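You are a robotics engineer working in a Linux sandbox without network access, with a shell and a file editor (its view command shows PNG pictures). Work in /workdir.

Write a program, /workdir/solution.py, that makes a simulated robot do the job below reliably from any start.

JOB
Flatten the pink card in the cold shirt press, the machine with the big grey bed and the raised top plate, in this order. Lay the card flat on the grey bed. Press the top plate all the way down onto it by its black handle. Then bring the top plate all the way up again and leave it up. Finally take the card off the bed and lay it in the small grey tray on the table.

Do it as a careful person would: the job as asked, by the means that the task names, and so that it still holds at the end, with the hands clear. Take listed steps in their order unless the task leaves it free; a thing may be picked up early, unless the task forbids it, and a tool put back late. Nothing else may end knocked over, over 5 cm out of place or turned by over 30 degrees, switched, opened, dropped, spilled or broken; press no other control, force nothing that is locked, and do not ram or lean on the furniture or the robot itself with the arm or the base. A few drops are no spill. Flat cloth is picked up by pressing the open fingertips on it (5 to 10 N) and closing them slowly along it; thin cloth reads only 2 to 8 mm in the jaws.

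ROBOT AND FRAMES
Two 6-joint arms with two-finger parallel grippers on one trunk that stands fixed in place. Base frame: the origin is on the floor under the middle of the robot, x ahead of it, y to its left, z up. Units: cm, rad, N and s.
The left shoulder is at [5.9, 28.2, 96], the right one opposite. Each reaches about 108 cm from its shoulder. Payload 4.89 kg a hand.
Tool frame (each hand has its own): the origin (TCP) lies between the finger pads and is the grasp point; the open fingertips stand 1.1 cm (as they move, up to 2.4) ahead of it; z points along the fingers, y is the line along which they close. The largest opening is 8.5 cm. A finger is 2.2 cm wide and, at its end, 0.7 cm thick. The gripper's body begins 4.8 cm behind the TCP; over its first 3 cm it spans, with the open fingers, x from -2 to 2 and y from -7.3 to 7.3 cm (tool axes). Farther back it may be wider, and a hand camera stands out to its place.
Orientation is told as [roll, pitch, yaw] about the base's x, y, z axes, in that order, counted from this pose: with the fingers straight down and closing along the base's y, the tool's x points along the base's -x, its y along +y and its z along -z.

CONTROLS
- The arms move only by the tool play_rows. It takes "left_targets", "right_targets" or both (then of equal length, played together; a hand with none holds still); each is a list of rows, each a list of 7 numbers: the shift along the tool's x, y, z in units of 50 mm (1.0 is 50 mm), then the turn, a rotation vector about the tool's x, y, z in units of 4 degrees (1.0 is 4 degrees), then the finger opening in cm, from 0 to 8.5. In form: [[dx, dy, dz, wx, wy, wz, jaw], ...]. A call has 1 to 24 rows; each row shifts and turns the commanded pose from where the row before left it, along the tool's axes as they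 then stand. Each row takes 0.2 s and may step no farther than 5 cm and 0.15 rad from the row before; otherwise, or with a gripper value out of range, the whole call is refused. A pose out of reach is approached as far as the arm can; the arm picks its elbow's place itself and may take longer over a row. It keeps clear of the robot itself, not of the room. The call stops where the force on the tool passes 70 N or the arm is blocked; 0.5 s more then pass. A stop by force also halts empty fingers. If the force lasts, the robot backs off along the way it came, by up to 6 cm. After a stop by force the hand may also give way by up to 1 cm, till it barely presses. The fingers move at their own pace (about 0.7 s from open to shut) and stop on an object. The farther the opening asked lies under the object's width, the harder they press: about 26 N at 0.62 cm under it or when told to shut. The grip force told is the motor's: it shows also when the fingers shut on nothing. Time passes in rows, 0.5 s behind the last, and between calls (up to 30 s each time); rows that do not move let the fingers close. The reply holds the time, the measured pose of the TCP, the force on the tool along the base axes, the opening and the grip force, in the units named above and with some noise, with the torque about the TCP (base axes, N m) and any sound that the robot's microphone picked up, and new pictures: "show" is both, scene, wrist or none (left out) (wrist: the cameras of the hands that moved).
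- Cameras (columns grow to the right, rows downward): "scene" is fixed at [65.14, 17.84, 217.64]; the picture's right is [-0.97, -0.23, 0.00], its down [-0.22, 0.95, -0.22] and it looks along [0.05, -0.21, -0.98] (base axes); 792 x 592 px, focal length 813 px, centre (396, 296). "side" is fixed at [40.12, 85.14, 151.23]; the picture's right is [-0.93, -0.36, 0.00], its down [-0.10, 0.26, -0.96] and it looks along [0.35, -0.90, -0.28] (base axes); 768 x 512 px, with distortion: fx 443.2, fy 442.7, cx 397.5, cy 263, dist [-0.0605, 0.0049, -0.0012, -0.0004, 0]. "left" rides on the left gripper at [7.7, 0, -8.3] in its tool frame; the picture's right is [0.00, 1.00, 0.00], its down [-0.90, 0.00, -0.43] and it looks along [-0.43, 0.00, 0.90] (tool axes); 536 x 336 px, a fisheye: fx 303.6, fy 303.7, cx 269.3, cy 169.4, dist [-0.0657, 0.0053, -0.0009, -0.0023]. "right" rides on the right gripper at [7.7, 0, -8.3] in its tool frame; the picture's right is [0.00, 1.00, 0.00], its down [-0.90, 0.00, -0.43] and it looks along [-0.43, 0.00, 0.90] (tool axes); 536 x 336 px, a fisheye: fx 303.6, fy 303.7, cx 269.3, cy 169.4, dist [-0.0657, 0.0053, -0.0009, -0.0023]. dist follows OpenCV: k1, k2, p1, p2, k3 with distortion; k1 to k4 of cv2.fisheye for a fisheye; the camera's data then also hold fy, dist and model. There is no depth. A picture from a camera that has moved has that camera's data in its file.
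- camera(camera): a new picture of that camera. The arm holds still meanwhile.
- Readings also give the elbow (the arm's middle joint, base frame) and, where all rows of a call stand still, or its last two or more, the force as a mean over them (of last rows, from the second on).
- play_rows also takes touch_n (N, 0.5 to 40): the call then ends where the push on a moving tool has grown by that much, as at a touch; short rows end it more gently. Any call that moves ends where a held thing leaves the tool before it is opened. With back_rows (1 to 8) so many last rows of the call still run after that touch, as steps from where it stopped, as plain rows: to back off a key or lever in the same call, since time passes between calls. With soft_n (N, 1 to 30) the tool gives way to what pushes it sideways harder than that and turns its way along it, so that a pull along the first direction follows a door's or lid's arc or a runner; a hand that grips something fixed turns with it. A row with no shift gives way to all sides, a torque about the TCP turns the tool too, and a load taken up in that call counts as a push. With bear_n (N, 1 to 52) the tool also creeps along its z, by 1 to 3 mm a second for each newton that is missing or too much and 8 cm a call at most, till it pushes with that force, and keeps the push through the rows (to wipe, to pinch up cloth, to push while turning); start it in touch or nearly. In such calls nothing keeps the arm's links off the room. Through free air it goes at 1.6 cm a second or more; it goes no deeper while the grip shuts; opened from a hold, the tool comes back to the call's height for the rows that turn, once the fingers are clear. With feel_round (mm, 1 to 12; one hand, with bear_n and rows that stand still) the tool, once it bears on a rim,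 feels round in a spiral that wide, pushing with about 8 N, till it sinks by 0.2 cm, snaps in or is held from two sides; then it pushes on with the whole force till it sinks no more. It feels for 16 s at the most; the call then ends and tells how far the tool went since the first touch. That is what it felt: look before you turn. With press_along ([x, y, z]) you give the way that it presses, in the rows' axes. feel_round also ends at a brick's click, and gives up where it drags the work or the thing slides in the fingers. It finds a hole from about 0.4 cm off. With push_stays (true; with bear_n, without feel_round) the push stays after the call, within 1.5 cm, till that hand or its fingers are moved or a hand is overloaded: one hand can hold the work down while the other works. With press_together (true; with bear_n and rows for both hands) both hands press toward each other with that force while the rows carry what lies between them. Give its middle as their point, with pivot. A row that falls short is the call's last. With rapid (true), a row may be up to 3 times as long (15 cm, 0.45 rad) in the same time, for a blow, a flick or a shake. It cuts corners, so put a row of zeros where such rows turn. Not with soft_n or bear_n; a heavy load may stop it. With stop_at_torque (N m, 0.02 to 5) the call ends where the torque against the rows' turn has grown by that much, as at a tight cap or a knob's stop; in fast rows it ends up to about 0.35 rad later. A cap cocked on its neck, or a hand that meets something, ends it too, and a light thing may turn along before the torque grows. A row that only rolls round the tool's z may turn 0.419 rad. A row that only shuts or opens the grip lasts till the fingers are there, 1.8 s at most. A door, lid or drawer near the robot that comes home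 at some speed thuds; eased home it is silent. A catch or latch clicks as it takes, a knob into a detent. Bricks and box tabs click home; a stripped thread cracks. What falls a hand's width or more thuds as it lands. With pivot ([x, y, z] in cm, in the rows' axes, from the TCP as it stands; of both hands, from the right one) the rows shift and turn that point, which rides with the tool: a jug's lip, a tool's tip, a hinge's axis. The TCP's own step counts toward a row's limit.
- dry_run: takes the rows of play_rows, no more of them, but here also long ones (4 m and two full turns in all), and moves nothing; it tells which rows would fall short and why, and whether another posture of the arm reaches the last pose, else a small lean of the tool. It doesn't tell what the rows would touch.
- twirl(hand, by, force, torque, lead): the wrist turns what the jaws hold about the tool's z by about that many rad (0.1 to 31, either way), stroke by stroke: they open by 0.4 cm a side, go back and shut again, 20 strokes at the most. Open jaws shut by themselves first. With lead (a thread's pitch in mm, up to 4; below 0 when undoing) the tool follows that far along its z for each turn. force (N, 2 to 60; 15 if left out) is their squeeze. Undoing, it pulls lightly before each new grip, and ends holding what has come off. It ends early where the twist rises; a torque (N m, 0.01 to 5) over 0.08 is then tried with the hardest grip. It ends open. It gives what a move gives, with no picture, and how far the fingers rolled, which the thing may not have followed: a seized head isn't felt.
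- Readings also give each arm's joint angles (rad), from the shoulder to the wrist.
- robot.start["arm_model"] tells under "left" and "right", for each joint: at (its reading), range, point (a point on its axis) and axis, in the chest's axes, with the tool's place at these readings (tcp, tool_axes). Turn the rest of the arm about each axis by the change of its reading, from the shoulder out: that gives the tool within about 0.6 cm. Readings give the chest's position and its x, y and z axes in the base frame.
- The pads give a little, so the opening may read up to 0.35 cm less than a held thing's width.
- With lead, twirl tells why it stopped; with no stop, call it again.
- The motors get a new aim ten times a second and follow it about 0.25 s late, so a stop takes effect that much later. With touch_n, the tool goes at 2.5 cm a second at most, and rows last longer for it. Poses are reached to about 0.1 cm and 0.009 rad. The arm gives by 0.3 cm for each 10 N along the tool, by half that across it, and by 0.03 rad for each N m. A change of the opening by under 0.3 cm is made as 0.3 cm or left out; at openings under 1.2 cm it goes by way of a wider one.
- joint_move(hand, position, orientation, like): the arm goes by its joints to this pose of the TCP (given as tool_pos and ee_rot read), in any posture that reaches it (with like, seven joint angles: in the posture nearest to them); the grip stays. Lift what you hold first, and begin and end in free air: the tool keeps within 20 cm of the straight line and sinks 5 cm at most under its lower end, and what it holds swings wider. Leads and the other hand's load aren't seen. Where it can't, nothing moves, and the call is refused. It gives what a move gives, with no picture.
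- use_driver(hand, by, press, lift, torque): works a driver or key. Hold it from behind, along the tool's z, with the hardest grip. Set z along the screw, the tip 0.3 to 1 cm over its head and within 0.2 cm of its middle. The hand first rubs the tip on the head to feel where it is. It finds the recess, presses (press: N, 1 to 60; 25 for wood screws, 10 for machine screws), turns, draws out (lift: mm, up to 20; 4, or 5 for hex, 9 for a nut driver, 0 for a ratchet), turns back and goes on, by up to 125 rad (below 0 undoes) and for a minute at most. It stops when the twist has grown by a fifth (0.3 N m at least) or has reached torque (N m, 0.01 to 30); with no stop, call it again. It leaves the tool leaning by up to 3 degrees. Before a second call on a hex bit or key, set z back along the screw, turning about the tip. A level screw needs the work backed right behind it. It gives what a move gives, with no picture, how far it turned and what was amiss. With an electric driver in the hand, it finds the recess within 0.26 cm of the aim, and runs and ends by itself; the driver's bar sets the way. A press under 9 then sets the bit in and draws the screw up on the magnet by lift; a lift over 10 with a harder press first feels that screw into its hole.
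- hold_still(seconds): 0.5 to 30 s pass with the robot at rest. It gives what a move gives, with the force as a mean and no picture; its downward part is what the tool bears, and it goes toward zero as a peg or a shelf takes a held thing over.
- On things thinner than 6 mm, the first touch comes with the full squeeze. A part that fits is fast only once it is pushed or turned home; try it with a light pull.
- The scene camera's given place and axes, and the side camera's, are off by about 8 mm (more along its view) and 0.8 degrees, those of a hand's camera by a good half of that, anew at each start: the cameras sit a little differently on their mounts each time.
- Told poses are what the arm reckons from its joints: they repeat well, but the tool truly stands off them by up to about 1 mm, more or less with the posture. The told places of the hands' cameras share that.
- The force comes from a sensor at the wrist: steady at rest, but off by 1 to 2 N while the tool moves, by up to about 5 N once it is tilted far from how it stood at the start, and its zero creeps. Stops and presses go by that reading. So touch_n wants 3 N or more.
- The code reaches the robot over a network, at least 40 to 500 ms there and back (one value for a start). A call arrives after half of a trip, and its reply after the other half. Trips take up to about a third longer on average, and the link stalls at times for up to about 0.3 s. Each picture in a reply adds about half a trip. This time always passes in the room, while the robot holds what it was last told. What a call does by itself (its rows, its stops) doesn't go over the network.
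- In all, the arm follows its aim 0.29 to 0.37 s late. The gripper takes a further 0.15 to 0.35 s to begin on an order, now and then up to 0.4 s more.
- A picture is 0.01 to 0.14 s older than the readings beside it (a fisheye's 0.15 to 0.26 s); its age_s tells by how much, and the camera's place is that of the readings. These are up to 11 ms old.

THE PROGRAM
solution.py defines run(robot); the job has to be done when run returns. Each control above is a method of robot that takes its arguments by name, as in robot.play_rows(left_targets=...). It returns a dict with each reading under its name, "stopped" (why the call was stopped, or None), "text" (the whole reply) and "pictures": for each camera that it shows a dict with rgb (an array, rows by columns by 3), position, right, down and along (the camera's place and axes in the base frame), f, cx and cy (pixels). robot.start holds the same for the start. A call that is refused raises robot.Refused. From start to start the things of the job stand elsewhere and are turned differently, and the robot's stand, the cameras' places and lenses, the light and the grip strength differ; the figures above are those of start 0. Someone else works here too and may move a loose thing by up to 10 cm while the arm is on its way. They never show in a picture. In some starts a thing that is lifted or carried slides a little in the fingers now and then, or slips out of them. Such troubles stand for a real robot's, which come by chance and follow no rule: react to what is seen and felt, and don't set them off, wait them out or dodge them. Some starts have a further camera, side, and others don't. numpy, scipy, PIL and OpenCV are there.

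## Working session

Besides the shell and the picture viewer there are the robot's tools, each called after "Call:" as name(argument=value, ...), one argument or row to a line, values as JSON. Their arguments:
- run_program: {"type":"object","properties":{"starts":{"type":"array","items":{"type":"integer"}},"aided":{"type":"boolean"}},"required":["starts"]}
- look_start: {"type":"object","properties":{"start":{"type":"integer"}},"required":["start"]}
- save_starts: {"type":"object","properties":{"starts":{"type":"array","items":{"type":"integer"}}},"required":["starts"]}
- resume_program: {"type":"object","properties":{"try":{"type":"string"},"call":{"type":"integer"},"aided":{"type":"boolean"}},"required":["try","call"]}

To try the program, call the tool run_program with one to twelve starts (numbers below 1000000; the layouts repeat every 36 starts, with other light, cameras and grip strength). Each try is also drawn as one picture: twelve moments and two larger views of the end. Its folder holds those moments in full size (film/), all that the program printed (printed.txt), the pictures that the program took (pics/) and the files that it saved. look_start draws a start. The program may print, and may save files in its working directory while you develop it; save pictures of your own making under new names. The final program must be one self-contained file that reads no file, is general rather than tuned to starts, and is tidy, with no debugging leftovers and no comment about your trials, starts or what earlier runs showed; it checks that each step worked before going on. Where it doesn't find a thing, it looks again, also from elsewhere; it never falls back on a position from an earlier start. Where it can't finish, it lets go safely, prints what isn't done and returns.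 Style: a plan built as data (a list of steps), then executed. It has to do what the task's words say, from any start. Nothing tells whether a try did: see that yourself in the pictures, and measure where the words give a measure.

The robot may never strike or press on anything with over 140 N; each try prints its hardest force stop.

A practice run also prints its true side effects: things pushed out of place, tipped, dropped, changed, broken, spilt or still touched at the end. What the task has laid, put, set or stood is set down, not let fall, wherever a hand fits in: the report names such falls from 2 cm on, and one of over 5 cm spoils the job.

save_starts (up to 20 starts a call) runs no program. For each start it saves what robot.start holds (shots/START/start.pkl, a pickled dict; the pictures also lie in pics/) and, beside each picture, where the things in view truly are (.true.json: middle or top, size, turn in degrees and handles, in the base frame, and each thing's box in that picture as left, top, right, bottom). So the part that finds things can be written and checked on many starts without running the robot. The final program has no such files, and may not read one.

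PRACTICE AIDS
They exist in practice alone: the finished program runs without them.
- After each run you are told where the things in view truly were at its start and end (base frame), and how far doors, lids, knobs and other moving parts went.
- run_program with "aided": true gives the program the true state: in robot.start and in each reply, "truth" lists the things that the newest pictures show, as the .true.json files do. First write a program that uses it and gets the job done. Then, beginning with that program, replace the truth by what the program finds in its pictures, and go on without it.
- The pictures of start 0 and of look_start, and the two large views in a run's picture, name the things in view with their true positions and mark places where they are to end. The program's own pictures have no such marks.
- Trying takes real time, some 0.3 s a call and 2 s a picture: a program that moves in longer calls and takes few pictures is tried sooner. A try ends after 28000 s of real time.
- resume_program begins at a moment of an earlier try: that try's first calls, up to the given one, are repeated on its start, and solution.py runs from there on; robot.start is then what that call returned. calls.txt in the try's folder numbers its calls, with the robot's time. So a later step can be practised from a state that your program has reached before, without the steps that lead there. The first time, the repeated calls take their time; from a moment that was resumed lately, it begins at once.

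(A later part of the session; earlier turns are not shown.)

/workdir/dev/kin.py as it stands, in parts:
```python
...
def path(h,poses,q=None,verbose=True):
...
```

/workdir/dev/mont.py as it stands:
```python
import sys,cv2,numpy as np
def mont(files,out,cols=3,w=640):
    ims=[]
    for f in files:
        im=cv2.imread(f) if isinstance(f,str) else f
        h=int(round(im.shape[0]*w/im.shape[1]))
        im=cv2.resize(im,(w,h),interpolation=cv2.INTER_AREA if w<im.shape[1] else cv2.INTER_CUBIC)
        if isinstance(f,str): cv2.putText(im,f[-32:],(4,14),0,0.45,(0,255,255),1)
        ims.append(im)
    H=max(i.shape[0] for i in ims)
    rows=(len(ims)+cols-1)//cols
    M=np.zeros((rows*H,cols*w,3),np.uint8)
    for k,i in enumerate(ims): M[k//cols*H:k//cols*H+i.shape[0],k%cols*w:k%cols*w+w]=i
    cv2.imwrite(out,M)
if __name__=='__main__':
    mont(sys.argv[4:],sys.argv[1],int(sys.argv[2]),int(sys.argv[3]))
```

Call:
run_program(
  starts=[7224,7225,7226,7229,7230,7232,7233,7234,7212,7215,7220,7227],
)

```text
start 7224: the program ran to its end; ended at 329 s after 145 calls; force stops 0; side effects: none; picture: runs/022_start7224/film.png
truly, at the start (base frame, cm): tape log card middle [61.5, 2.3, 86.1], turned -122.0 degrees; shirt press bed top [87.0, 4.0, 95.0], turned -90.0 degrees; shirt press platen middle [95.1, 4.0, 117.4], turned to 55.0 degrees (shut 0.0, open 55.0); blank badge tray top [63.0, -15.0, 86.3], turned -90.0 degrees; old notes cassette middle [64.0, -32.0, 86.4], turned -85.0 degrees; blank badge tray middle [63.0, -15.0, 87.0], turned -90.0 degrees; badge press lever middle [92.5, -36.0, 126.8], turned to -0.0 degrees (shut 0.0, open 60.0); scrap tape reel middle [66.0, -49.0, 86.5], turned 15.0 degrees
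truly, at the end (base frame, cm): tape log card middle [63.1, -14.7, 86.4], turned -90.0 degrees; shirt press bed top [87.0, 4.0, 95.0], turned -90.0 degrees; shirt press platen middle [95.1, 4.0, 117.4], turned to 55.0 degrees (shut 0.0, open 55.0); blank badge tray top [63.1, -15.0, 86.3], turned -90.0 degrees; old notes cassette middle [64.0, -32.0, 86.4], turned -85.0 degrees; scrap tape reel middle [66.0, -49.0, 86.5], turned 15.0 degrees; blank badge tray middle [63.1, -15.0, 87.0], turned -90.0 degrees; bulk eraser switch middle [76.0, -59.0, 90.3], turned to -0.0 degrees (shut 0.0, open 50.0)
truly, parts that move: shirt press platen turns from 0 (shut) to 55 (open) degrees: 55 at the start, 0.2 to 55 on the way, 55 at the end; badge press lever turns from 0 (shut) to 60 (open) degrees: -0 at the start, -0 to -0 on the way, -0 at the end; bulk eraser switch turns from 0 (shut) to 50 (open) degrees: -0 at the start, -0 to -0 on the way, -0 at the end; shirt press switch turns from 0 (shut) to 50 (open) degrees: -0 at the start, -0 to -0 on the way, -0 at the end; badge press ram slides from 0 (shut) to 52 (open) mm: 0 at the start, 0 to 0 on the way, 0 at the end
Done: the card was pressed and lies in the tray.

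start 7225: the program ran to its end; ended at 328 s after 143 calls; force stops 0; side effects: none; picture: runs/022_start7225/film.png
truly, at the start (base frame, cm): tape log card middle [61.9, 2.4, 86.1], turned -29.0 degrees; shirt press bed top [87.0, 4.0, 95.0], turned -90.0 degrees; shirt press platen middle [95.1, 4.0, 117.4], turned to 55.0 degrees (shut 0.0, open 55.0); blank badge tray top [63.0, -15.0, 86.3], turned -90.0 degrees; old notes cassette middle [64.0, -32.0, 86.4], turned -85.0 degrees; blank badge tray middle [63.0, -15.0, 87.0], turned -90.0 degrees; badge press lever middle [92.5, -36.0, 126.8], turned to -0.0 degrees (shut 0.0, open 60.0); scrap tape reel middle [66.0, -49.0, 86.5], turned 15.0 degrees
truly, at the end (base frame, cm): tape log card middle [62.9, -14.8, 86.4], turned -92.0 degrees; shirt press bed top [87.0, 4.0, 95.0], turned -90.0 degrees; shirt press platen middle [95.1, 4.0, 117.4], turned to 55.0 degrees (shut 0.0, open 55.0); blank badge tray top [63.0, -15.0, 86.3], turned -90.0 degrees; old notes cassette middle [64.0, -32.0, 86.4], turned -85.0 degrees; scrap tape reel middle [66.0, -49.0, 86.5], turned 15.0 degrees; blank badge tray middle [63.0, -15.0, 87.0], turned -90.0 degrees; bulk eraser switch middle [76.0, -59.0, 90.3], turned to -0.0 degrees (shut 0.0, open 50.0)
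truly, parts that move: shirt press platen turns from 0 (shut) to 55 (open) degrees: 55 at the start, 0.2 to 55 on the way, 55 at the end; badge press lever turns from 0 (shut) to 60 (open) degrees: -0 at the start, -0 to -0 on the way, -0 at the end; bulk eraser switch turns from 0 (shut) to 50 (open) degrees: -0 at the start, -0 to -0 on the way, -0 at the end; shirt press switch turns from 0 (shut) to 50 (open) degrees: -0 at the start, -0 to -0 on the way, -0 at the end; badge press ram slides from 0 (shut) to 52 (open) mm: 0 at the start, 0 to 0 on the way, 0 at the end
Done: the card was pressed and lies in the tray.

start 7226: the program ran to its end; ended at 329 s after 155 calls; force stops 0; side effects: none; picture: runs/022_start7226/film.png
truly, at the start (base frame, cm): tape log card middle [62.2, 10.6, 86.1], turned 17.0 degrees; shirt press bed top [87.0, 4.0, 95.0], turned -90.0 degrees; shirt press platen middle [95.1, 4.0, 117.4], turned to 55.0 degrees (shut 0.0, open 55.0); blank badge tray top [63.0, -15.0, 86.3], turned -90.0 degrees; old notes cassette middle [64.0, -32.0, 86.4], turned -85.0 degrees; blank badge tray middle [63.0, -15.0, 87.0], turned -90.0 degrees; badge press lever middle [92.5, -36.0, 126.8], turned to -0.0 degrees (shut 0.0, open 60.0); scrap tape reel middle [66.0, -49.0, 86.5], turned 15.0 degrees
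truly, at the end (base frame, cm): tape log card middle [63.1, -15.3, 86.4], turned 89.0 degrees; shirt press bed top [87.0, 4.0, 95.0], turned -90.0 degrees; shirt press platen middle [95.1, 4.0, 117.4], turned to 55.0 degrees (shut 0.0, open 55.0); blank badge tray top [63.1, -15.0, 86.3], turned -90.0 degrees; old notes cassette middle [64.0, -32.0, 86.4], turned -85.0 degrees; scrap tape reel middle [66.0, -49.0, 86.5], turned 15.0 degrees; blank badge tray middle [63.1, -15.0, 87.0], turned -90.0 degrees; bulk eraser switch middle [76.0, -59.0, 90.3], turned to -0.0 degrees (shut 0.0, open 50.0)
truly, parts that move: shirt press platen turns from 0 (shut) to 55 (open) degrees: 55 at the start, 0.2 to 55 on the way, 55 at the end; badge press lever turns from 0 (shut) to 60 (open) degrees: -0 at the start, -0 to -0 on the way, -0 at the end; bulk eraser switch turns from 0 (shut) to 50 (open) degrees: -0 at the start, -0 to -0 on the way, -0 at the end; shirt press switch turns from 0 (shut) to 50 (open) degrees: -0 at the start, -0 to -0 on the way, -0 at the end; badge press ram slides from 0 (shut) to 52 (open) mm: 0 at the start, 0 to 0 on the way, 0 at the end
Done: the card was pressed and lies in the tray.

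start 7229: the program ran to its end; ended at 394 s after 156 calls; force stops 0; side effects: none; picture: runs/022_start7229/film.png
truly, at the start (base frame, cm): tape log card middle [61.8, 7.5, 86.1], turned 170.0 degrees; shirt press bed top [87.0, -1.0, 95.0], turned -90.0 degrees; shirt press platen middle [95.1, -1.0, 117.4], turned to 55.0 degrees (shut 0.0, open 55.0); blank badge tray top [63.0, -20.0, 86.3], turned -90.0 degrees; blank badge tray middle [63.0, -20.0, 87.0], turned -90.0 degrees; old notes cassette middle [64.0, -37.0, 86.4], turned -85.0 degrees; badge press lever middle [92.5, -41.0, 126.8], turned to -0.0 degrees (shut 0.0, open 60.0)
truly, at the end (base frame, cm): tape log card middle [63.0, -19.8, 86.4], turned 91.0 degrees; shirt press bed top [87.0, -1.0, 95.0], turned -90.0 degrees; shirt press platen middle [95.1, -1.0, 117.4], turned to 55.0 degrees (shut 0.0, open 55.0); blank badge tray top [63.0, -20.0, 86.3], turned -90.0 degrees; old notes cassette middle [64.0, -37.0, 86.4], turned -85.0 degrees; blank badge tray middle [63.0, -20.0, 87.0], turned -90.0 degrees; scrap tape reel middle [66.0, -54.0, 86.5], turned 15.0 degrees
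truly, parts that move: shirt press platen turns from 0 (shut) to 55 (open) degrees: 55 at the start, 0.2 to 55 on the way, 55 at the end; badge press lever turns from 0 (shut) to 60 (open) degrees: -0 at the start, -0 to -0 on the way, -0 at the end; badge press ram slides from 0 (shut) to 52 (open) mm: 0 at the start, 0 to 0 on the way, 0 at the end; shirt press switch turns from 0 (shut) to 50 (open) degrees: -0 at the start, -0 to -0 on the way, -0 at the end
Done: the card was pressed and lies in the tray.

start 7230: the program ran to its end; ended at 377 s after 171 calls; force stops 0; side effects: none; picture: runs/022_start7230/film.png
truly, at the start (base frame, cm): tape log card middle [60.1, -3.8, 86.1], turned 80.0 degrees; shirt press bed top [87.0, -1.0, 95.0], turned -90.0 degrees; shirt press platen middle [95.1, -1.0, 117.4], turned to 55.0 degrees (shut 0.0, open 55.0); blank badge tray top [63.0, -20.0, 86.3], turned -90.0 degrees; blank badge tray middle [63.0, -20.0, 87.0], turned -90.0 degrees; old notes cassette middle [64.0, -37.0, 86.4], turned -85.0 degrees; badge press lever middle [92.5, -41.0, 126.8], turned to -0.0 degrees (shut 0.0, open 60.0)
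truly, at the end (base frame, cm): tape log card middle [63.9, -19.8, 86.4], turned 90.0 degrees; shirt press bed top [87.0, -1.0, 95.0], turned -90.0 degrees; shirt press platen middle [95.1, -1.0, 117.4], turned to 55.0 degrees (shut 0.0, open 55.0); blank badge tray top [63.4, -20.0, 86.3], turned -90.0 degrees; old notes cassette middle [64.0, -37.0, 86.4], turned -85.0 degrees; blank badge tray middle [63.4, -20.0, 87.0], turned -90.0 degrees; scrap tape reel middle [66.0, -54.0, 86.5], turned 15.0 degrees
truly, parts that move: shirt press platen turns from 0 (shut) to 55 (open) degrees: 55 at the start, 0.2 to 55 on the way, 55 at the end; badge press lever turns from 0 (shut) to 60 (open) degrees: -0 at the start, -0 to -0 on the way, -0 at the end; badge press ram slides from 0 (shut) to 52 (open) mm: 0 at the start, 0 to 0 on the way, 0 at the end; shirt press switch turns from 0 (shut) to 50 (open) degrees: -0 at the start, -0 to -0 on the way, -0 at the end
Done: the card was pressed and lies in the tray.

start 7232: the program ran to its end; ended at 371 s after 166 calls; force stops 0; side effects: none; picture: runs/022_start7232/film.png
truly, at the start (base frame, cm): tape log card middle [60.9, 7.1, 86.1], turned 61.0 degrees; shirt press bed top [87.0, 4.0, 95.0], turned -90.0 degrees; shirt press platen middle [95.1, 4.0, 117.4], turned to 55.0 degrees (shut 0.0, open 55.0); blank badge tray top [63.0, -15.0, 86.3], turned -90.0 degrees; old notes cassette middle [64.0, -32.0, 86.4], turned -85.0 degrees; blank badge tray middle [63.0, -15.0, 87.0], turned -90.0 degrees; badge press lever middle [92.5, -36.0, 126.8], turned to -0.0 degrees (shut 0.0, open 60.0); scrap tape reel middle [66.0, -49.0, 86.5], turned 15.0 degrees
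truly, at the end (base frame, cm): tape log card middle [62.9, -15.0, 86.4], turned 91.0 degrees; shirt press bed top [87.0, 4.0, 95.0], turned -90.0 degrees; shirt press platen middle [95.1, 4.0, 117.4], turned to 55.0 degrees (shut 0.0, open 55.0); blank badge tray top [63.0, -15.0, 86.3], turned -90.0 degrees; old notes cassette middle [64.0, -32.0, 86.4], turned -85.0 degrees; scrap tape reel middle [66.0, -49.0, 86.5], turned 15.0 degrees; blank badge tray middle [63.0, -15.0, 87.0], turned -90.0 degrees; bulk eraser switch middle [76.0, -59.0, 90.3], turned to -0.0 degrees (shut 0.0, open 50.0)
truly, parts that move: shirt press platen turns from 0 (shut) to 55 (open) degrees: 55 at the start, 0.2 to 55 on the way, 55 at the end; badge press lever turns from 0 (shut) to 60 (open) degrees: -0 at the start, -0 to -0 on the way, -0 at the end; bulk eraser switch turns from 0 (shut) to 50 (open) degrees: -0 at the start, -0 to -0 on the way, -0 at the end; badge press ram slides from 0 (shut) to 52 (open) mm: 0 at the start, 0 to 0 on the way, 0 at the end; shirt press switch turns from 0 (shut) to 50 (open) degrees: -0 at the start, -0 to -0 on the way, -0 at the end
Done: the card was pressed and lies in the tray.

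start 7233: the program ran to its end; ended at 359 s after 168 calls; force stops 0; side effects: none; picture: runs/022_start7233/film.png
truly, at the start (base frame, cm): tape log card middle [64.5, 10.8, 86.1], turned -80.0 degrees; shirt press bed top [87.0, 9.0, 95.0], turned -90.0 degrees; shirt press platen middle [95.1, 9.0, 117.4], turned to 55.0 degrees (shut 0.0, open 55.0); blank badge tray top [63.0, -10.0, 86.3], turned -90.0 degrees; old notes cassette middle [64.0, -27.0, 86.4], turned -85.0 degrees; badge press lever middle [92.5, -31.0, 126.8], turned to -0.0 degrees (shut 0.0, open 60.0); scrap tape reel middle [66.0, -44.0, 86.5], turned 15.0 degrees; blank badge tray middle [63.0, -10.0, 87.0], turned -90.0 degrees
truly, at the end (base frame, cm): tape log card middle [63.4, -9.8, 86.4], turned -90.0 degrees; shirt press bed top [87.0, 9.0, 95.0], turned -90.0 degrees; shirt press platen middle [95.1, 9.0, 117.4], turned to 55.0 degrees (shut 0.0, open 55.0); blank badge tray top [63.1, -10.0, 86.3], turned -90.0 degrees; old notes cassette middle [64.0, -27.0, 86.4], turned -85.0 degrees; scrap tape reel middle [66.0, -44.0, 86.5], turned 15.0 degrees; blank badge tray middle [63.1, -10.0, 87.0], turned -90.0 degrees; bulk eraser switch middle [76.0, -54.0, 90.3], turned to -0.0 degrees (shut 0.0, open 50.0); sticky tape reel middle [66.2, -64.0, 86.5], turned 25.0 degrees
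truly, parts that move: shirt press platen turns from 0 (shut) to 55 (open) degrees: 55 at the start, 0.2 to 55 on the way, 55 at the end; badge press lever turns from 0 (shut) to 60 (open) degrees: -0 at the start, -0 to -0 on the way, -0 at the end; bulk eraser switch turns from 0 (shut) to 50 (open) degrees: -0 at the start, -0 to -0 on the way, -0 at the end; shirt press switch turns from 0 (shut) to 50 (open) degrees: -0 at the start, -0 to -0 on the way, -0 at the end; badge press ram slides from 0 (shut) to 52 (open) mm: 0 at the start, 0 to 0 on the way, 0 at the end
Done: the card was pressed and lies in the tray.

start 7234: the program ran to its end; ended at 358 s after 145 calls; force stops 0; side effects: none; picture: runs/022_start7234/film.png
truly, at the start (base frame, cm): tape log card middle [62.2, -2.7, 86.1], turned 83.0 degrees; shirt press bed top [87.0, -1.0, 95.0], turned -90.0 degrees; shirt press platen middle [95.1, -1.0, 117.4], turned to 55.0 degrees (shut 0.0, open 55.0); blank badge tray top [63.0, -20.0, 86.3], turned -90.0 degrees; blank badge tray middle [63.0, -20.0, 87.0], turned -90.0 degrees; old notes cassette middle [64.0, -37.0, 86.4], turned -85.0 degrees; badge press lever middle [92.5, -41.0, 126.8], turned to -0.0 degrees (shut 0.0, open 60.0)
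truly, at the end (base frame, cm): tape log card middle [62.7, -19.7, 86.4], turned 90.0 degrees; shirt press bed top [87.0, -1.0, 95.0], turned -90.0 degrees; shirt press platen middle [95.1, -1.0, 117.4], turned to 55.0 degrees (shut 0.0, open 55.0); blank badge tray top [63.0, -20.0, 86.3], turned -90.0 degrees; old notes cassette middle [64.0, -37.0, 86.4], turned -85.0 degrees; blank badge tray middle [63.0, -20.0, 87.0], turned -90.0 degrees; scrap tape reel middle [66.0, -54.0, 86.5], turned 15.0 degrees
truly, parts that move: shirt press platen turns from 0 (shut) to 55 (open) degrees: 55 at the start, 0.2 to 55 on the way, 55 at the end; badge press lever turns from 0 (shut) to 60 (open) degrees: -0 at the start, -0 to -0 on the way, -0 at the end; shirt press switch turns from 0 (shut) to 50 (open) degrees: -0 at the start, -0 to -0 on the way, -0 at the end; badge press ram slides from 0 (shut) to 52 (open) mm: 0 at the start, 0 to 0 on the way, 0 at the end
Done: the card was pressed and lies in the tray.

start 7212: the program ran to its end; ended at 362 s after 156 calls; force stops 0; side effects: none; picture: runs/022_start7212/film.png
truly, at the start (base frame, cm): tape log card middle [62.5, -4.5, 86.1], turned 17.0 degrees; shirt press bed top [87.0, -1.0, 95.0], turned -90.0 degrees; shirt press platen middle [95.1, -1.0, 117.4], turned to 55.0 degrees (shut 0.0, open 55.0); blank badge tray top [63.0, -20.0, 86.3], turned -90.0 degrees; blank badge tray middle [63.0, -20.0, 87.0], turned -90.0 degrees; old notes cassette middle [64.0, -37.0, 86.4], turned -85.0 degrees; badge press lever middle [92.5, -41.0, 126.8], turned to -0.0 degrees (shut 0.0, open 60.0)
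truly, at the end (base frame, cm): tape log card middle [62.8, -20.0, 86.4], turned 89.0 degrees; shirt press bed top [87.0, -1.0, 95.0], turned -90.0 degrees; shirt press platen middle [95.1, -1.0, 117.4], turned to 55.0 degrees (shut 0.0, open 55.0); blank badge tray top [63.0, -20.0, 86.3], turned -90.0 degrees; old notes cassette middle [64.0, -37.0, 86.4], turned -85.0 degrees; blank badge tray middle [63.0, -20.0, 87.0], turned -90.0 degrees; scrap tape reel middle [66.0, -54.0, 86.5], turned 15.0 degrees
truly, parts that move: shirt press platen turns from 0 (shut) to 55 (open) degrees: 55 at the start, 0.2 to 55 on the way, 55 at the end; badge press lever turns from 0 (shut) to 60 (open) degrees: -0 at the start, -0 to -0 on the way, -0 at the end; shirt press switch turns from 0 (shut) to 50 (open) degrees: -0 at the start, -0 to -0 on the way, -0 at the end; badge press ram slides from 0 (shut) to 52 (open) mm: 0 at the start, 0 to 0 on the way, 0 at the end
Done: the card was pressed and lies in the tray.

start 7215: the program ran to its end; ended at 362 s after 177 calls; force stops 0; side effects: none; picture: runs/022_start7215/film.png
truly, at the start (base frame, cm): tape log card middle [62.4, -3.6, 86.1], turned -141.0 degrees; shirt press bed top [87.0, -1.0, 95.0], turned -90.0 degrees; shirt press platen middle [95.1, -1.0, 117.4], turned to 55.0 degrees (shut 0.0, open 55.0); blank badge tray top [63.0, -20.0, 86.3], turned -90.0 degrees; blank badge tray middle [63.0, -20.0, 87.0], turned -90.0 degrees; old notes cassette middle [64.0, -37.0, 86.4], turned -85.0 degrees; badge press lever middle [92.5, -41.0, 126.8], turned to -0.0 degrees (shut 0.0, open 60.0)
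truly, at the end (base frame, cm): tape log card middle [63.3, -19.9, 86.4], turned -90.0 degrees; shirt press bed top [87.0, -1.0, 95.0], turned -90.0 degrees; shirt press platen middle [95.1, -1.0, 117.4], turned to 55.0 degrees (shut 0.0, open 55.0); blank badge tray top [63.1, -20.0, 86.3], turned -90.0 degrees; old notes cassette middle [64.0, -37.0, 86.4], turned -85.0 degrees; blank badge tray middle [63.1, -20.0, 87.0], turned -90.0 degrees; scrap tape reel middle [66.0, -54.0, 86.5], turned 15.0 degrees
truly, parts that move: shirt press platen turns from 0 (shut) to 55 (open) degrees: 55 at the start, 0.2 to 55 on the way, 55 at the end; badge press lever turns from 0 (shut) to 60 (open) degrees: -0 at the start, -0 to -0 on the way, -0 at the end; shirt press switch turns from 0 (shut) to 50 (open) degrees: -0 at the start, -0 to -0 on the way, -0 at the end; badge press ram slides from 0 (shut) to 52 (open) mm: 0 at the start, 0 to 0 on the way, 0 at the end
Done: the card was pressed and lies in the tray.

start 7220: the program ran to its end; ended at 378 s after 157 calls; force stops 0; side effects: none; picture: runs/022_start7220/film.png
truly, at the start (base frame, cm): tape log card middle [61.6, -3.2, 86.1], turned 57.0 degrees; shirt press bed top [87.0, -1.0, 95.0], turned -90.0 degrees; shirt press platen middle [95.1, -1.0, 117.4], turned to 55.0 degrees (shut 0.0, open 55.0); blank badge tray top [63.0, -20.0, 86.3], turned -90.0 degrees; blank badge tray middle [63.0, -20.0, 87.0], turned -90.0 degrees; old notes cassette middle [64.0, -37.0, 86.4], turned -85.0 degrees; badge press lever middle [92.5, -41.0, 126.8], turned to -0.0 degrees (shut 0.0, open 60.0)
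truly, at the end (base frame, cm): tape log card middle [63.1, -19.7, 86.4], turned 89.0 degrees; shirt press bed top [87.0, -1.0, 95.0], turned -90.0 degrees; shirt press platen middle [95.1, -1.0, 117.4], turned to 55.0 degrees (shut 0.0, open 55.0); blank badge tray top [63.1, -20.0, 86.3], turned -90.0 degrees; old notes cassette middle [64.0, -37.0, 86.4], turned -85.0 degrees; blank badge tray middle [63.1, -20.0, 87.0], turned -90.0 degrees; scrap tape reel middle [66.0, -54.0, 86.5], turned 15.0 degrees
truly, parts that move: shirt press platen turns from 0 (shut) to 55 (open) degrees: 55 at the start, 0.2 to 55 on the way, 55 at the end; badge press lever turns from 0 (shut) to 60 (open) degrees: -0 at the start, -0 to -0 on the way, -0 at the end; shirt press switch turns from 0 (shut) to 50 (open) degrees: -0 at the start, -0 to -0 on the way, -0 at the end; badge press ram slides from 0 (shut) to 52 (open) mm: 0 at the start, 0 to 0 on the way, 0 at the end
Done: the card was pressed and lies in the tray.

start 7227: the program ran to its end; ended at 361 s after 155 calls; force stops 0; side effects: none; picture: runs/022_start7227/film.png
truly, at the start (base frame, cm): tape log card middle [61.7, -5.7, 86.1], turned 179.0 degrees; shirt press bed top [87.0, -1.0, 95.0], turned -90.0 degrees; shirt press platen middle [95.1, -1.0, 117.4], turned to 55.0 degrees (shut 0.0, open 55.0); blank badge tray top [63.0, -20.0, 86.3], turned -90.0 degrees; blank badge tray middle [63.0, -20.0, 87.0], turned -90.0 degrees; old notes cassette middle [64.0, -37.0, 86.4], turned -85.0 degrees; badge press lever middle [92.5, -41.0, 126.8], turned to -0.0 degrees (shut 0.0, open 60.0)
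truly, at the end (base frame, cm): tape log card middle [62.8, -19.5, 86.4], turned 91.0 degrees; shirt press bed top [87.0, -1.0, 95.0], turned -90.0 degrees; shirt press platen middle [95.1, -1.0, 117.4], turned to 55.0 degrees (shut 0.0, open 55.0); blank badge tray top [63.0, -20.0, 86.3], turned -90.0 degrees; old notes cassette middle [64.0, -37.0, 86.4], turned -85.0 degrees; blank badge tray middle [63.0, -20.0, 87.0], turned -90.0 degrees; scrap tape reel middle [66.0, -54.0, 86.5], turned 15.0 degrees
truly, parts that move: shirt press platen turns from 0 (shut) to 55 (open) degrees: 55 at the start, 0.2 to 55 on the way, 55 at the end; badge press lever turns from 0 (shut) to 60 (open) degrees: -0 at the start, -0 to -0 on the way, -0 at the end; badge press ram slides from 0 (shut) to 52 (open) mm: 0 at the start, 0 to 0 on the way, 0 at the end; shirt press switch turns from 0 (shut) to 50 (open) degrees: -0 at the start, -0 to -0 on the way, -0 at the end
Done: the card was pressed and lies in the tray.
```

View /workdir/runs/022_start7230/film.png

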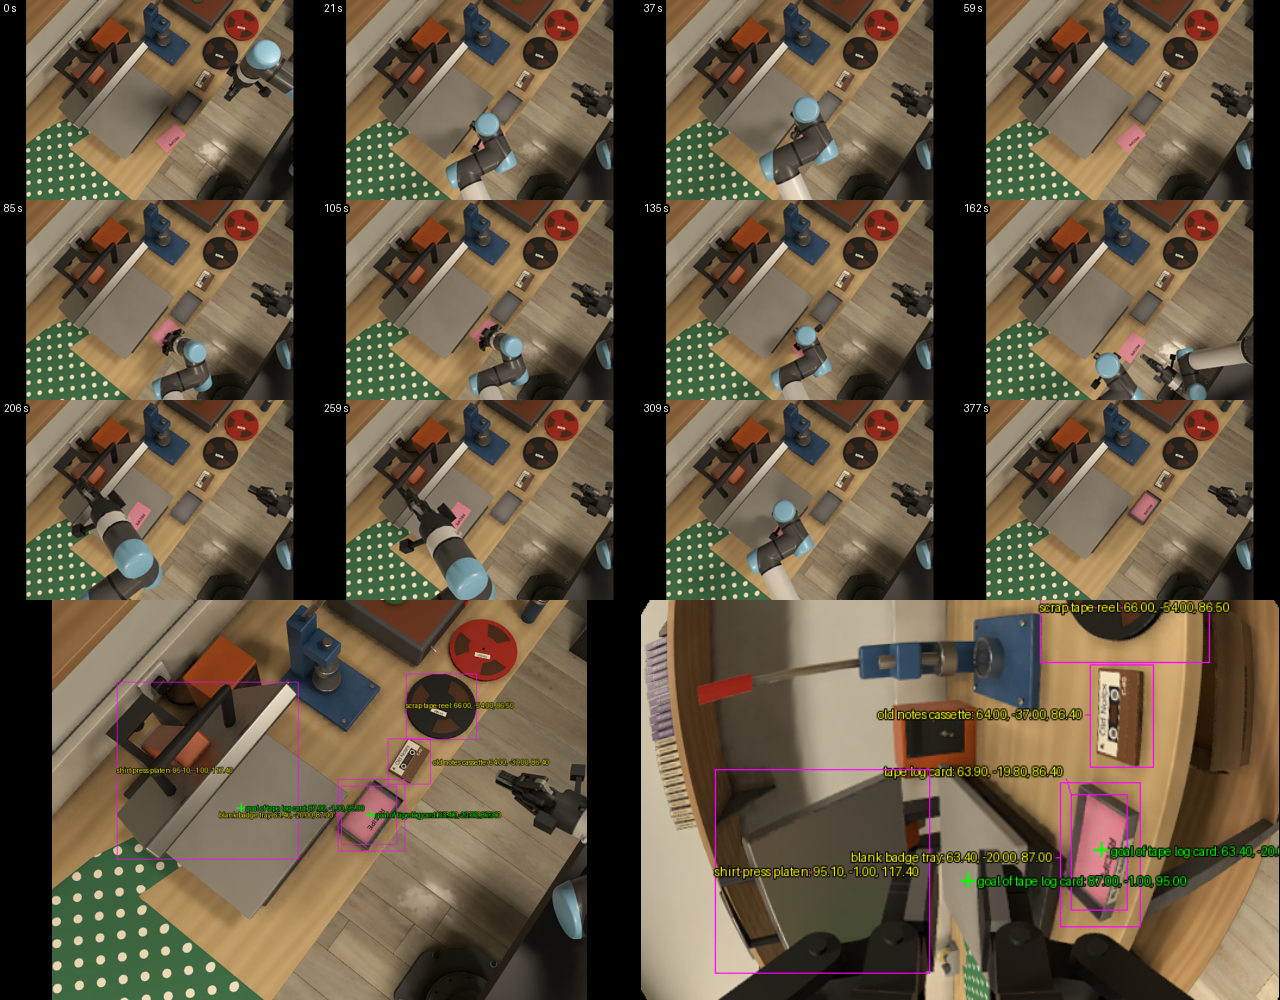

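```bash
cd /workdir && ls runs/022_start7230/film runs/022_start7230/pics | tr '\n' ' ' | cut -c1-900; python3 - <<'E'
import sys,glob,cv2; sys.path.insert(0,'dev')
from mont import mont
ims=[]
for d in sorted(glob.glob('runs/022_*')):
    im=cv2.imread(d+'/film.png')[600:1000,50:590].copy(); cv2.putText(im,d[-4:],(4,20),0,0.7,(0,255,255),2); ims.append(im)
mont(ims,'dev/m1.png',4,400)
E
```

```text
runs/022_start7230/film: 00_0s.png 01_21s.png 02_37s.png 03_59s.png 04_85s.png 05_105s.png 06_135s.png 07_162s.png 08_206s.png 09_259s.png 10_309s.png 11_377s.png  runs/022_start7230/pics: 000_left.json 000_left.png 000_right.json 000_right.png 000_scene.json 000_scene.png 000_side.json 000_side.png 004_scene.json 004_scene.png 007_left.json 007_left.png 011_left.json 011_left.png 014_left.json 014_left.png 018_left.json 018_left.png 022_left.json 022_left.png 025_left.json 025_left.png 029_left.json 029_left.png 034_left.json 034_left.png 038_left.json 038_left.png 042_left.json 042_left.png 049_left.json 049_left.png 055_left.json 055_left.png 060_left.json 060_left.png 064_left.json 064_left.png 067_left.json 067_left.png 073_left.json 073_left.png 082_left.json 082_left.png 088_left.json 088_left.png 100_left.json 100_left.png 105_left.json 105_left.png 121_left.json 121_left.png 153
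```

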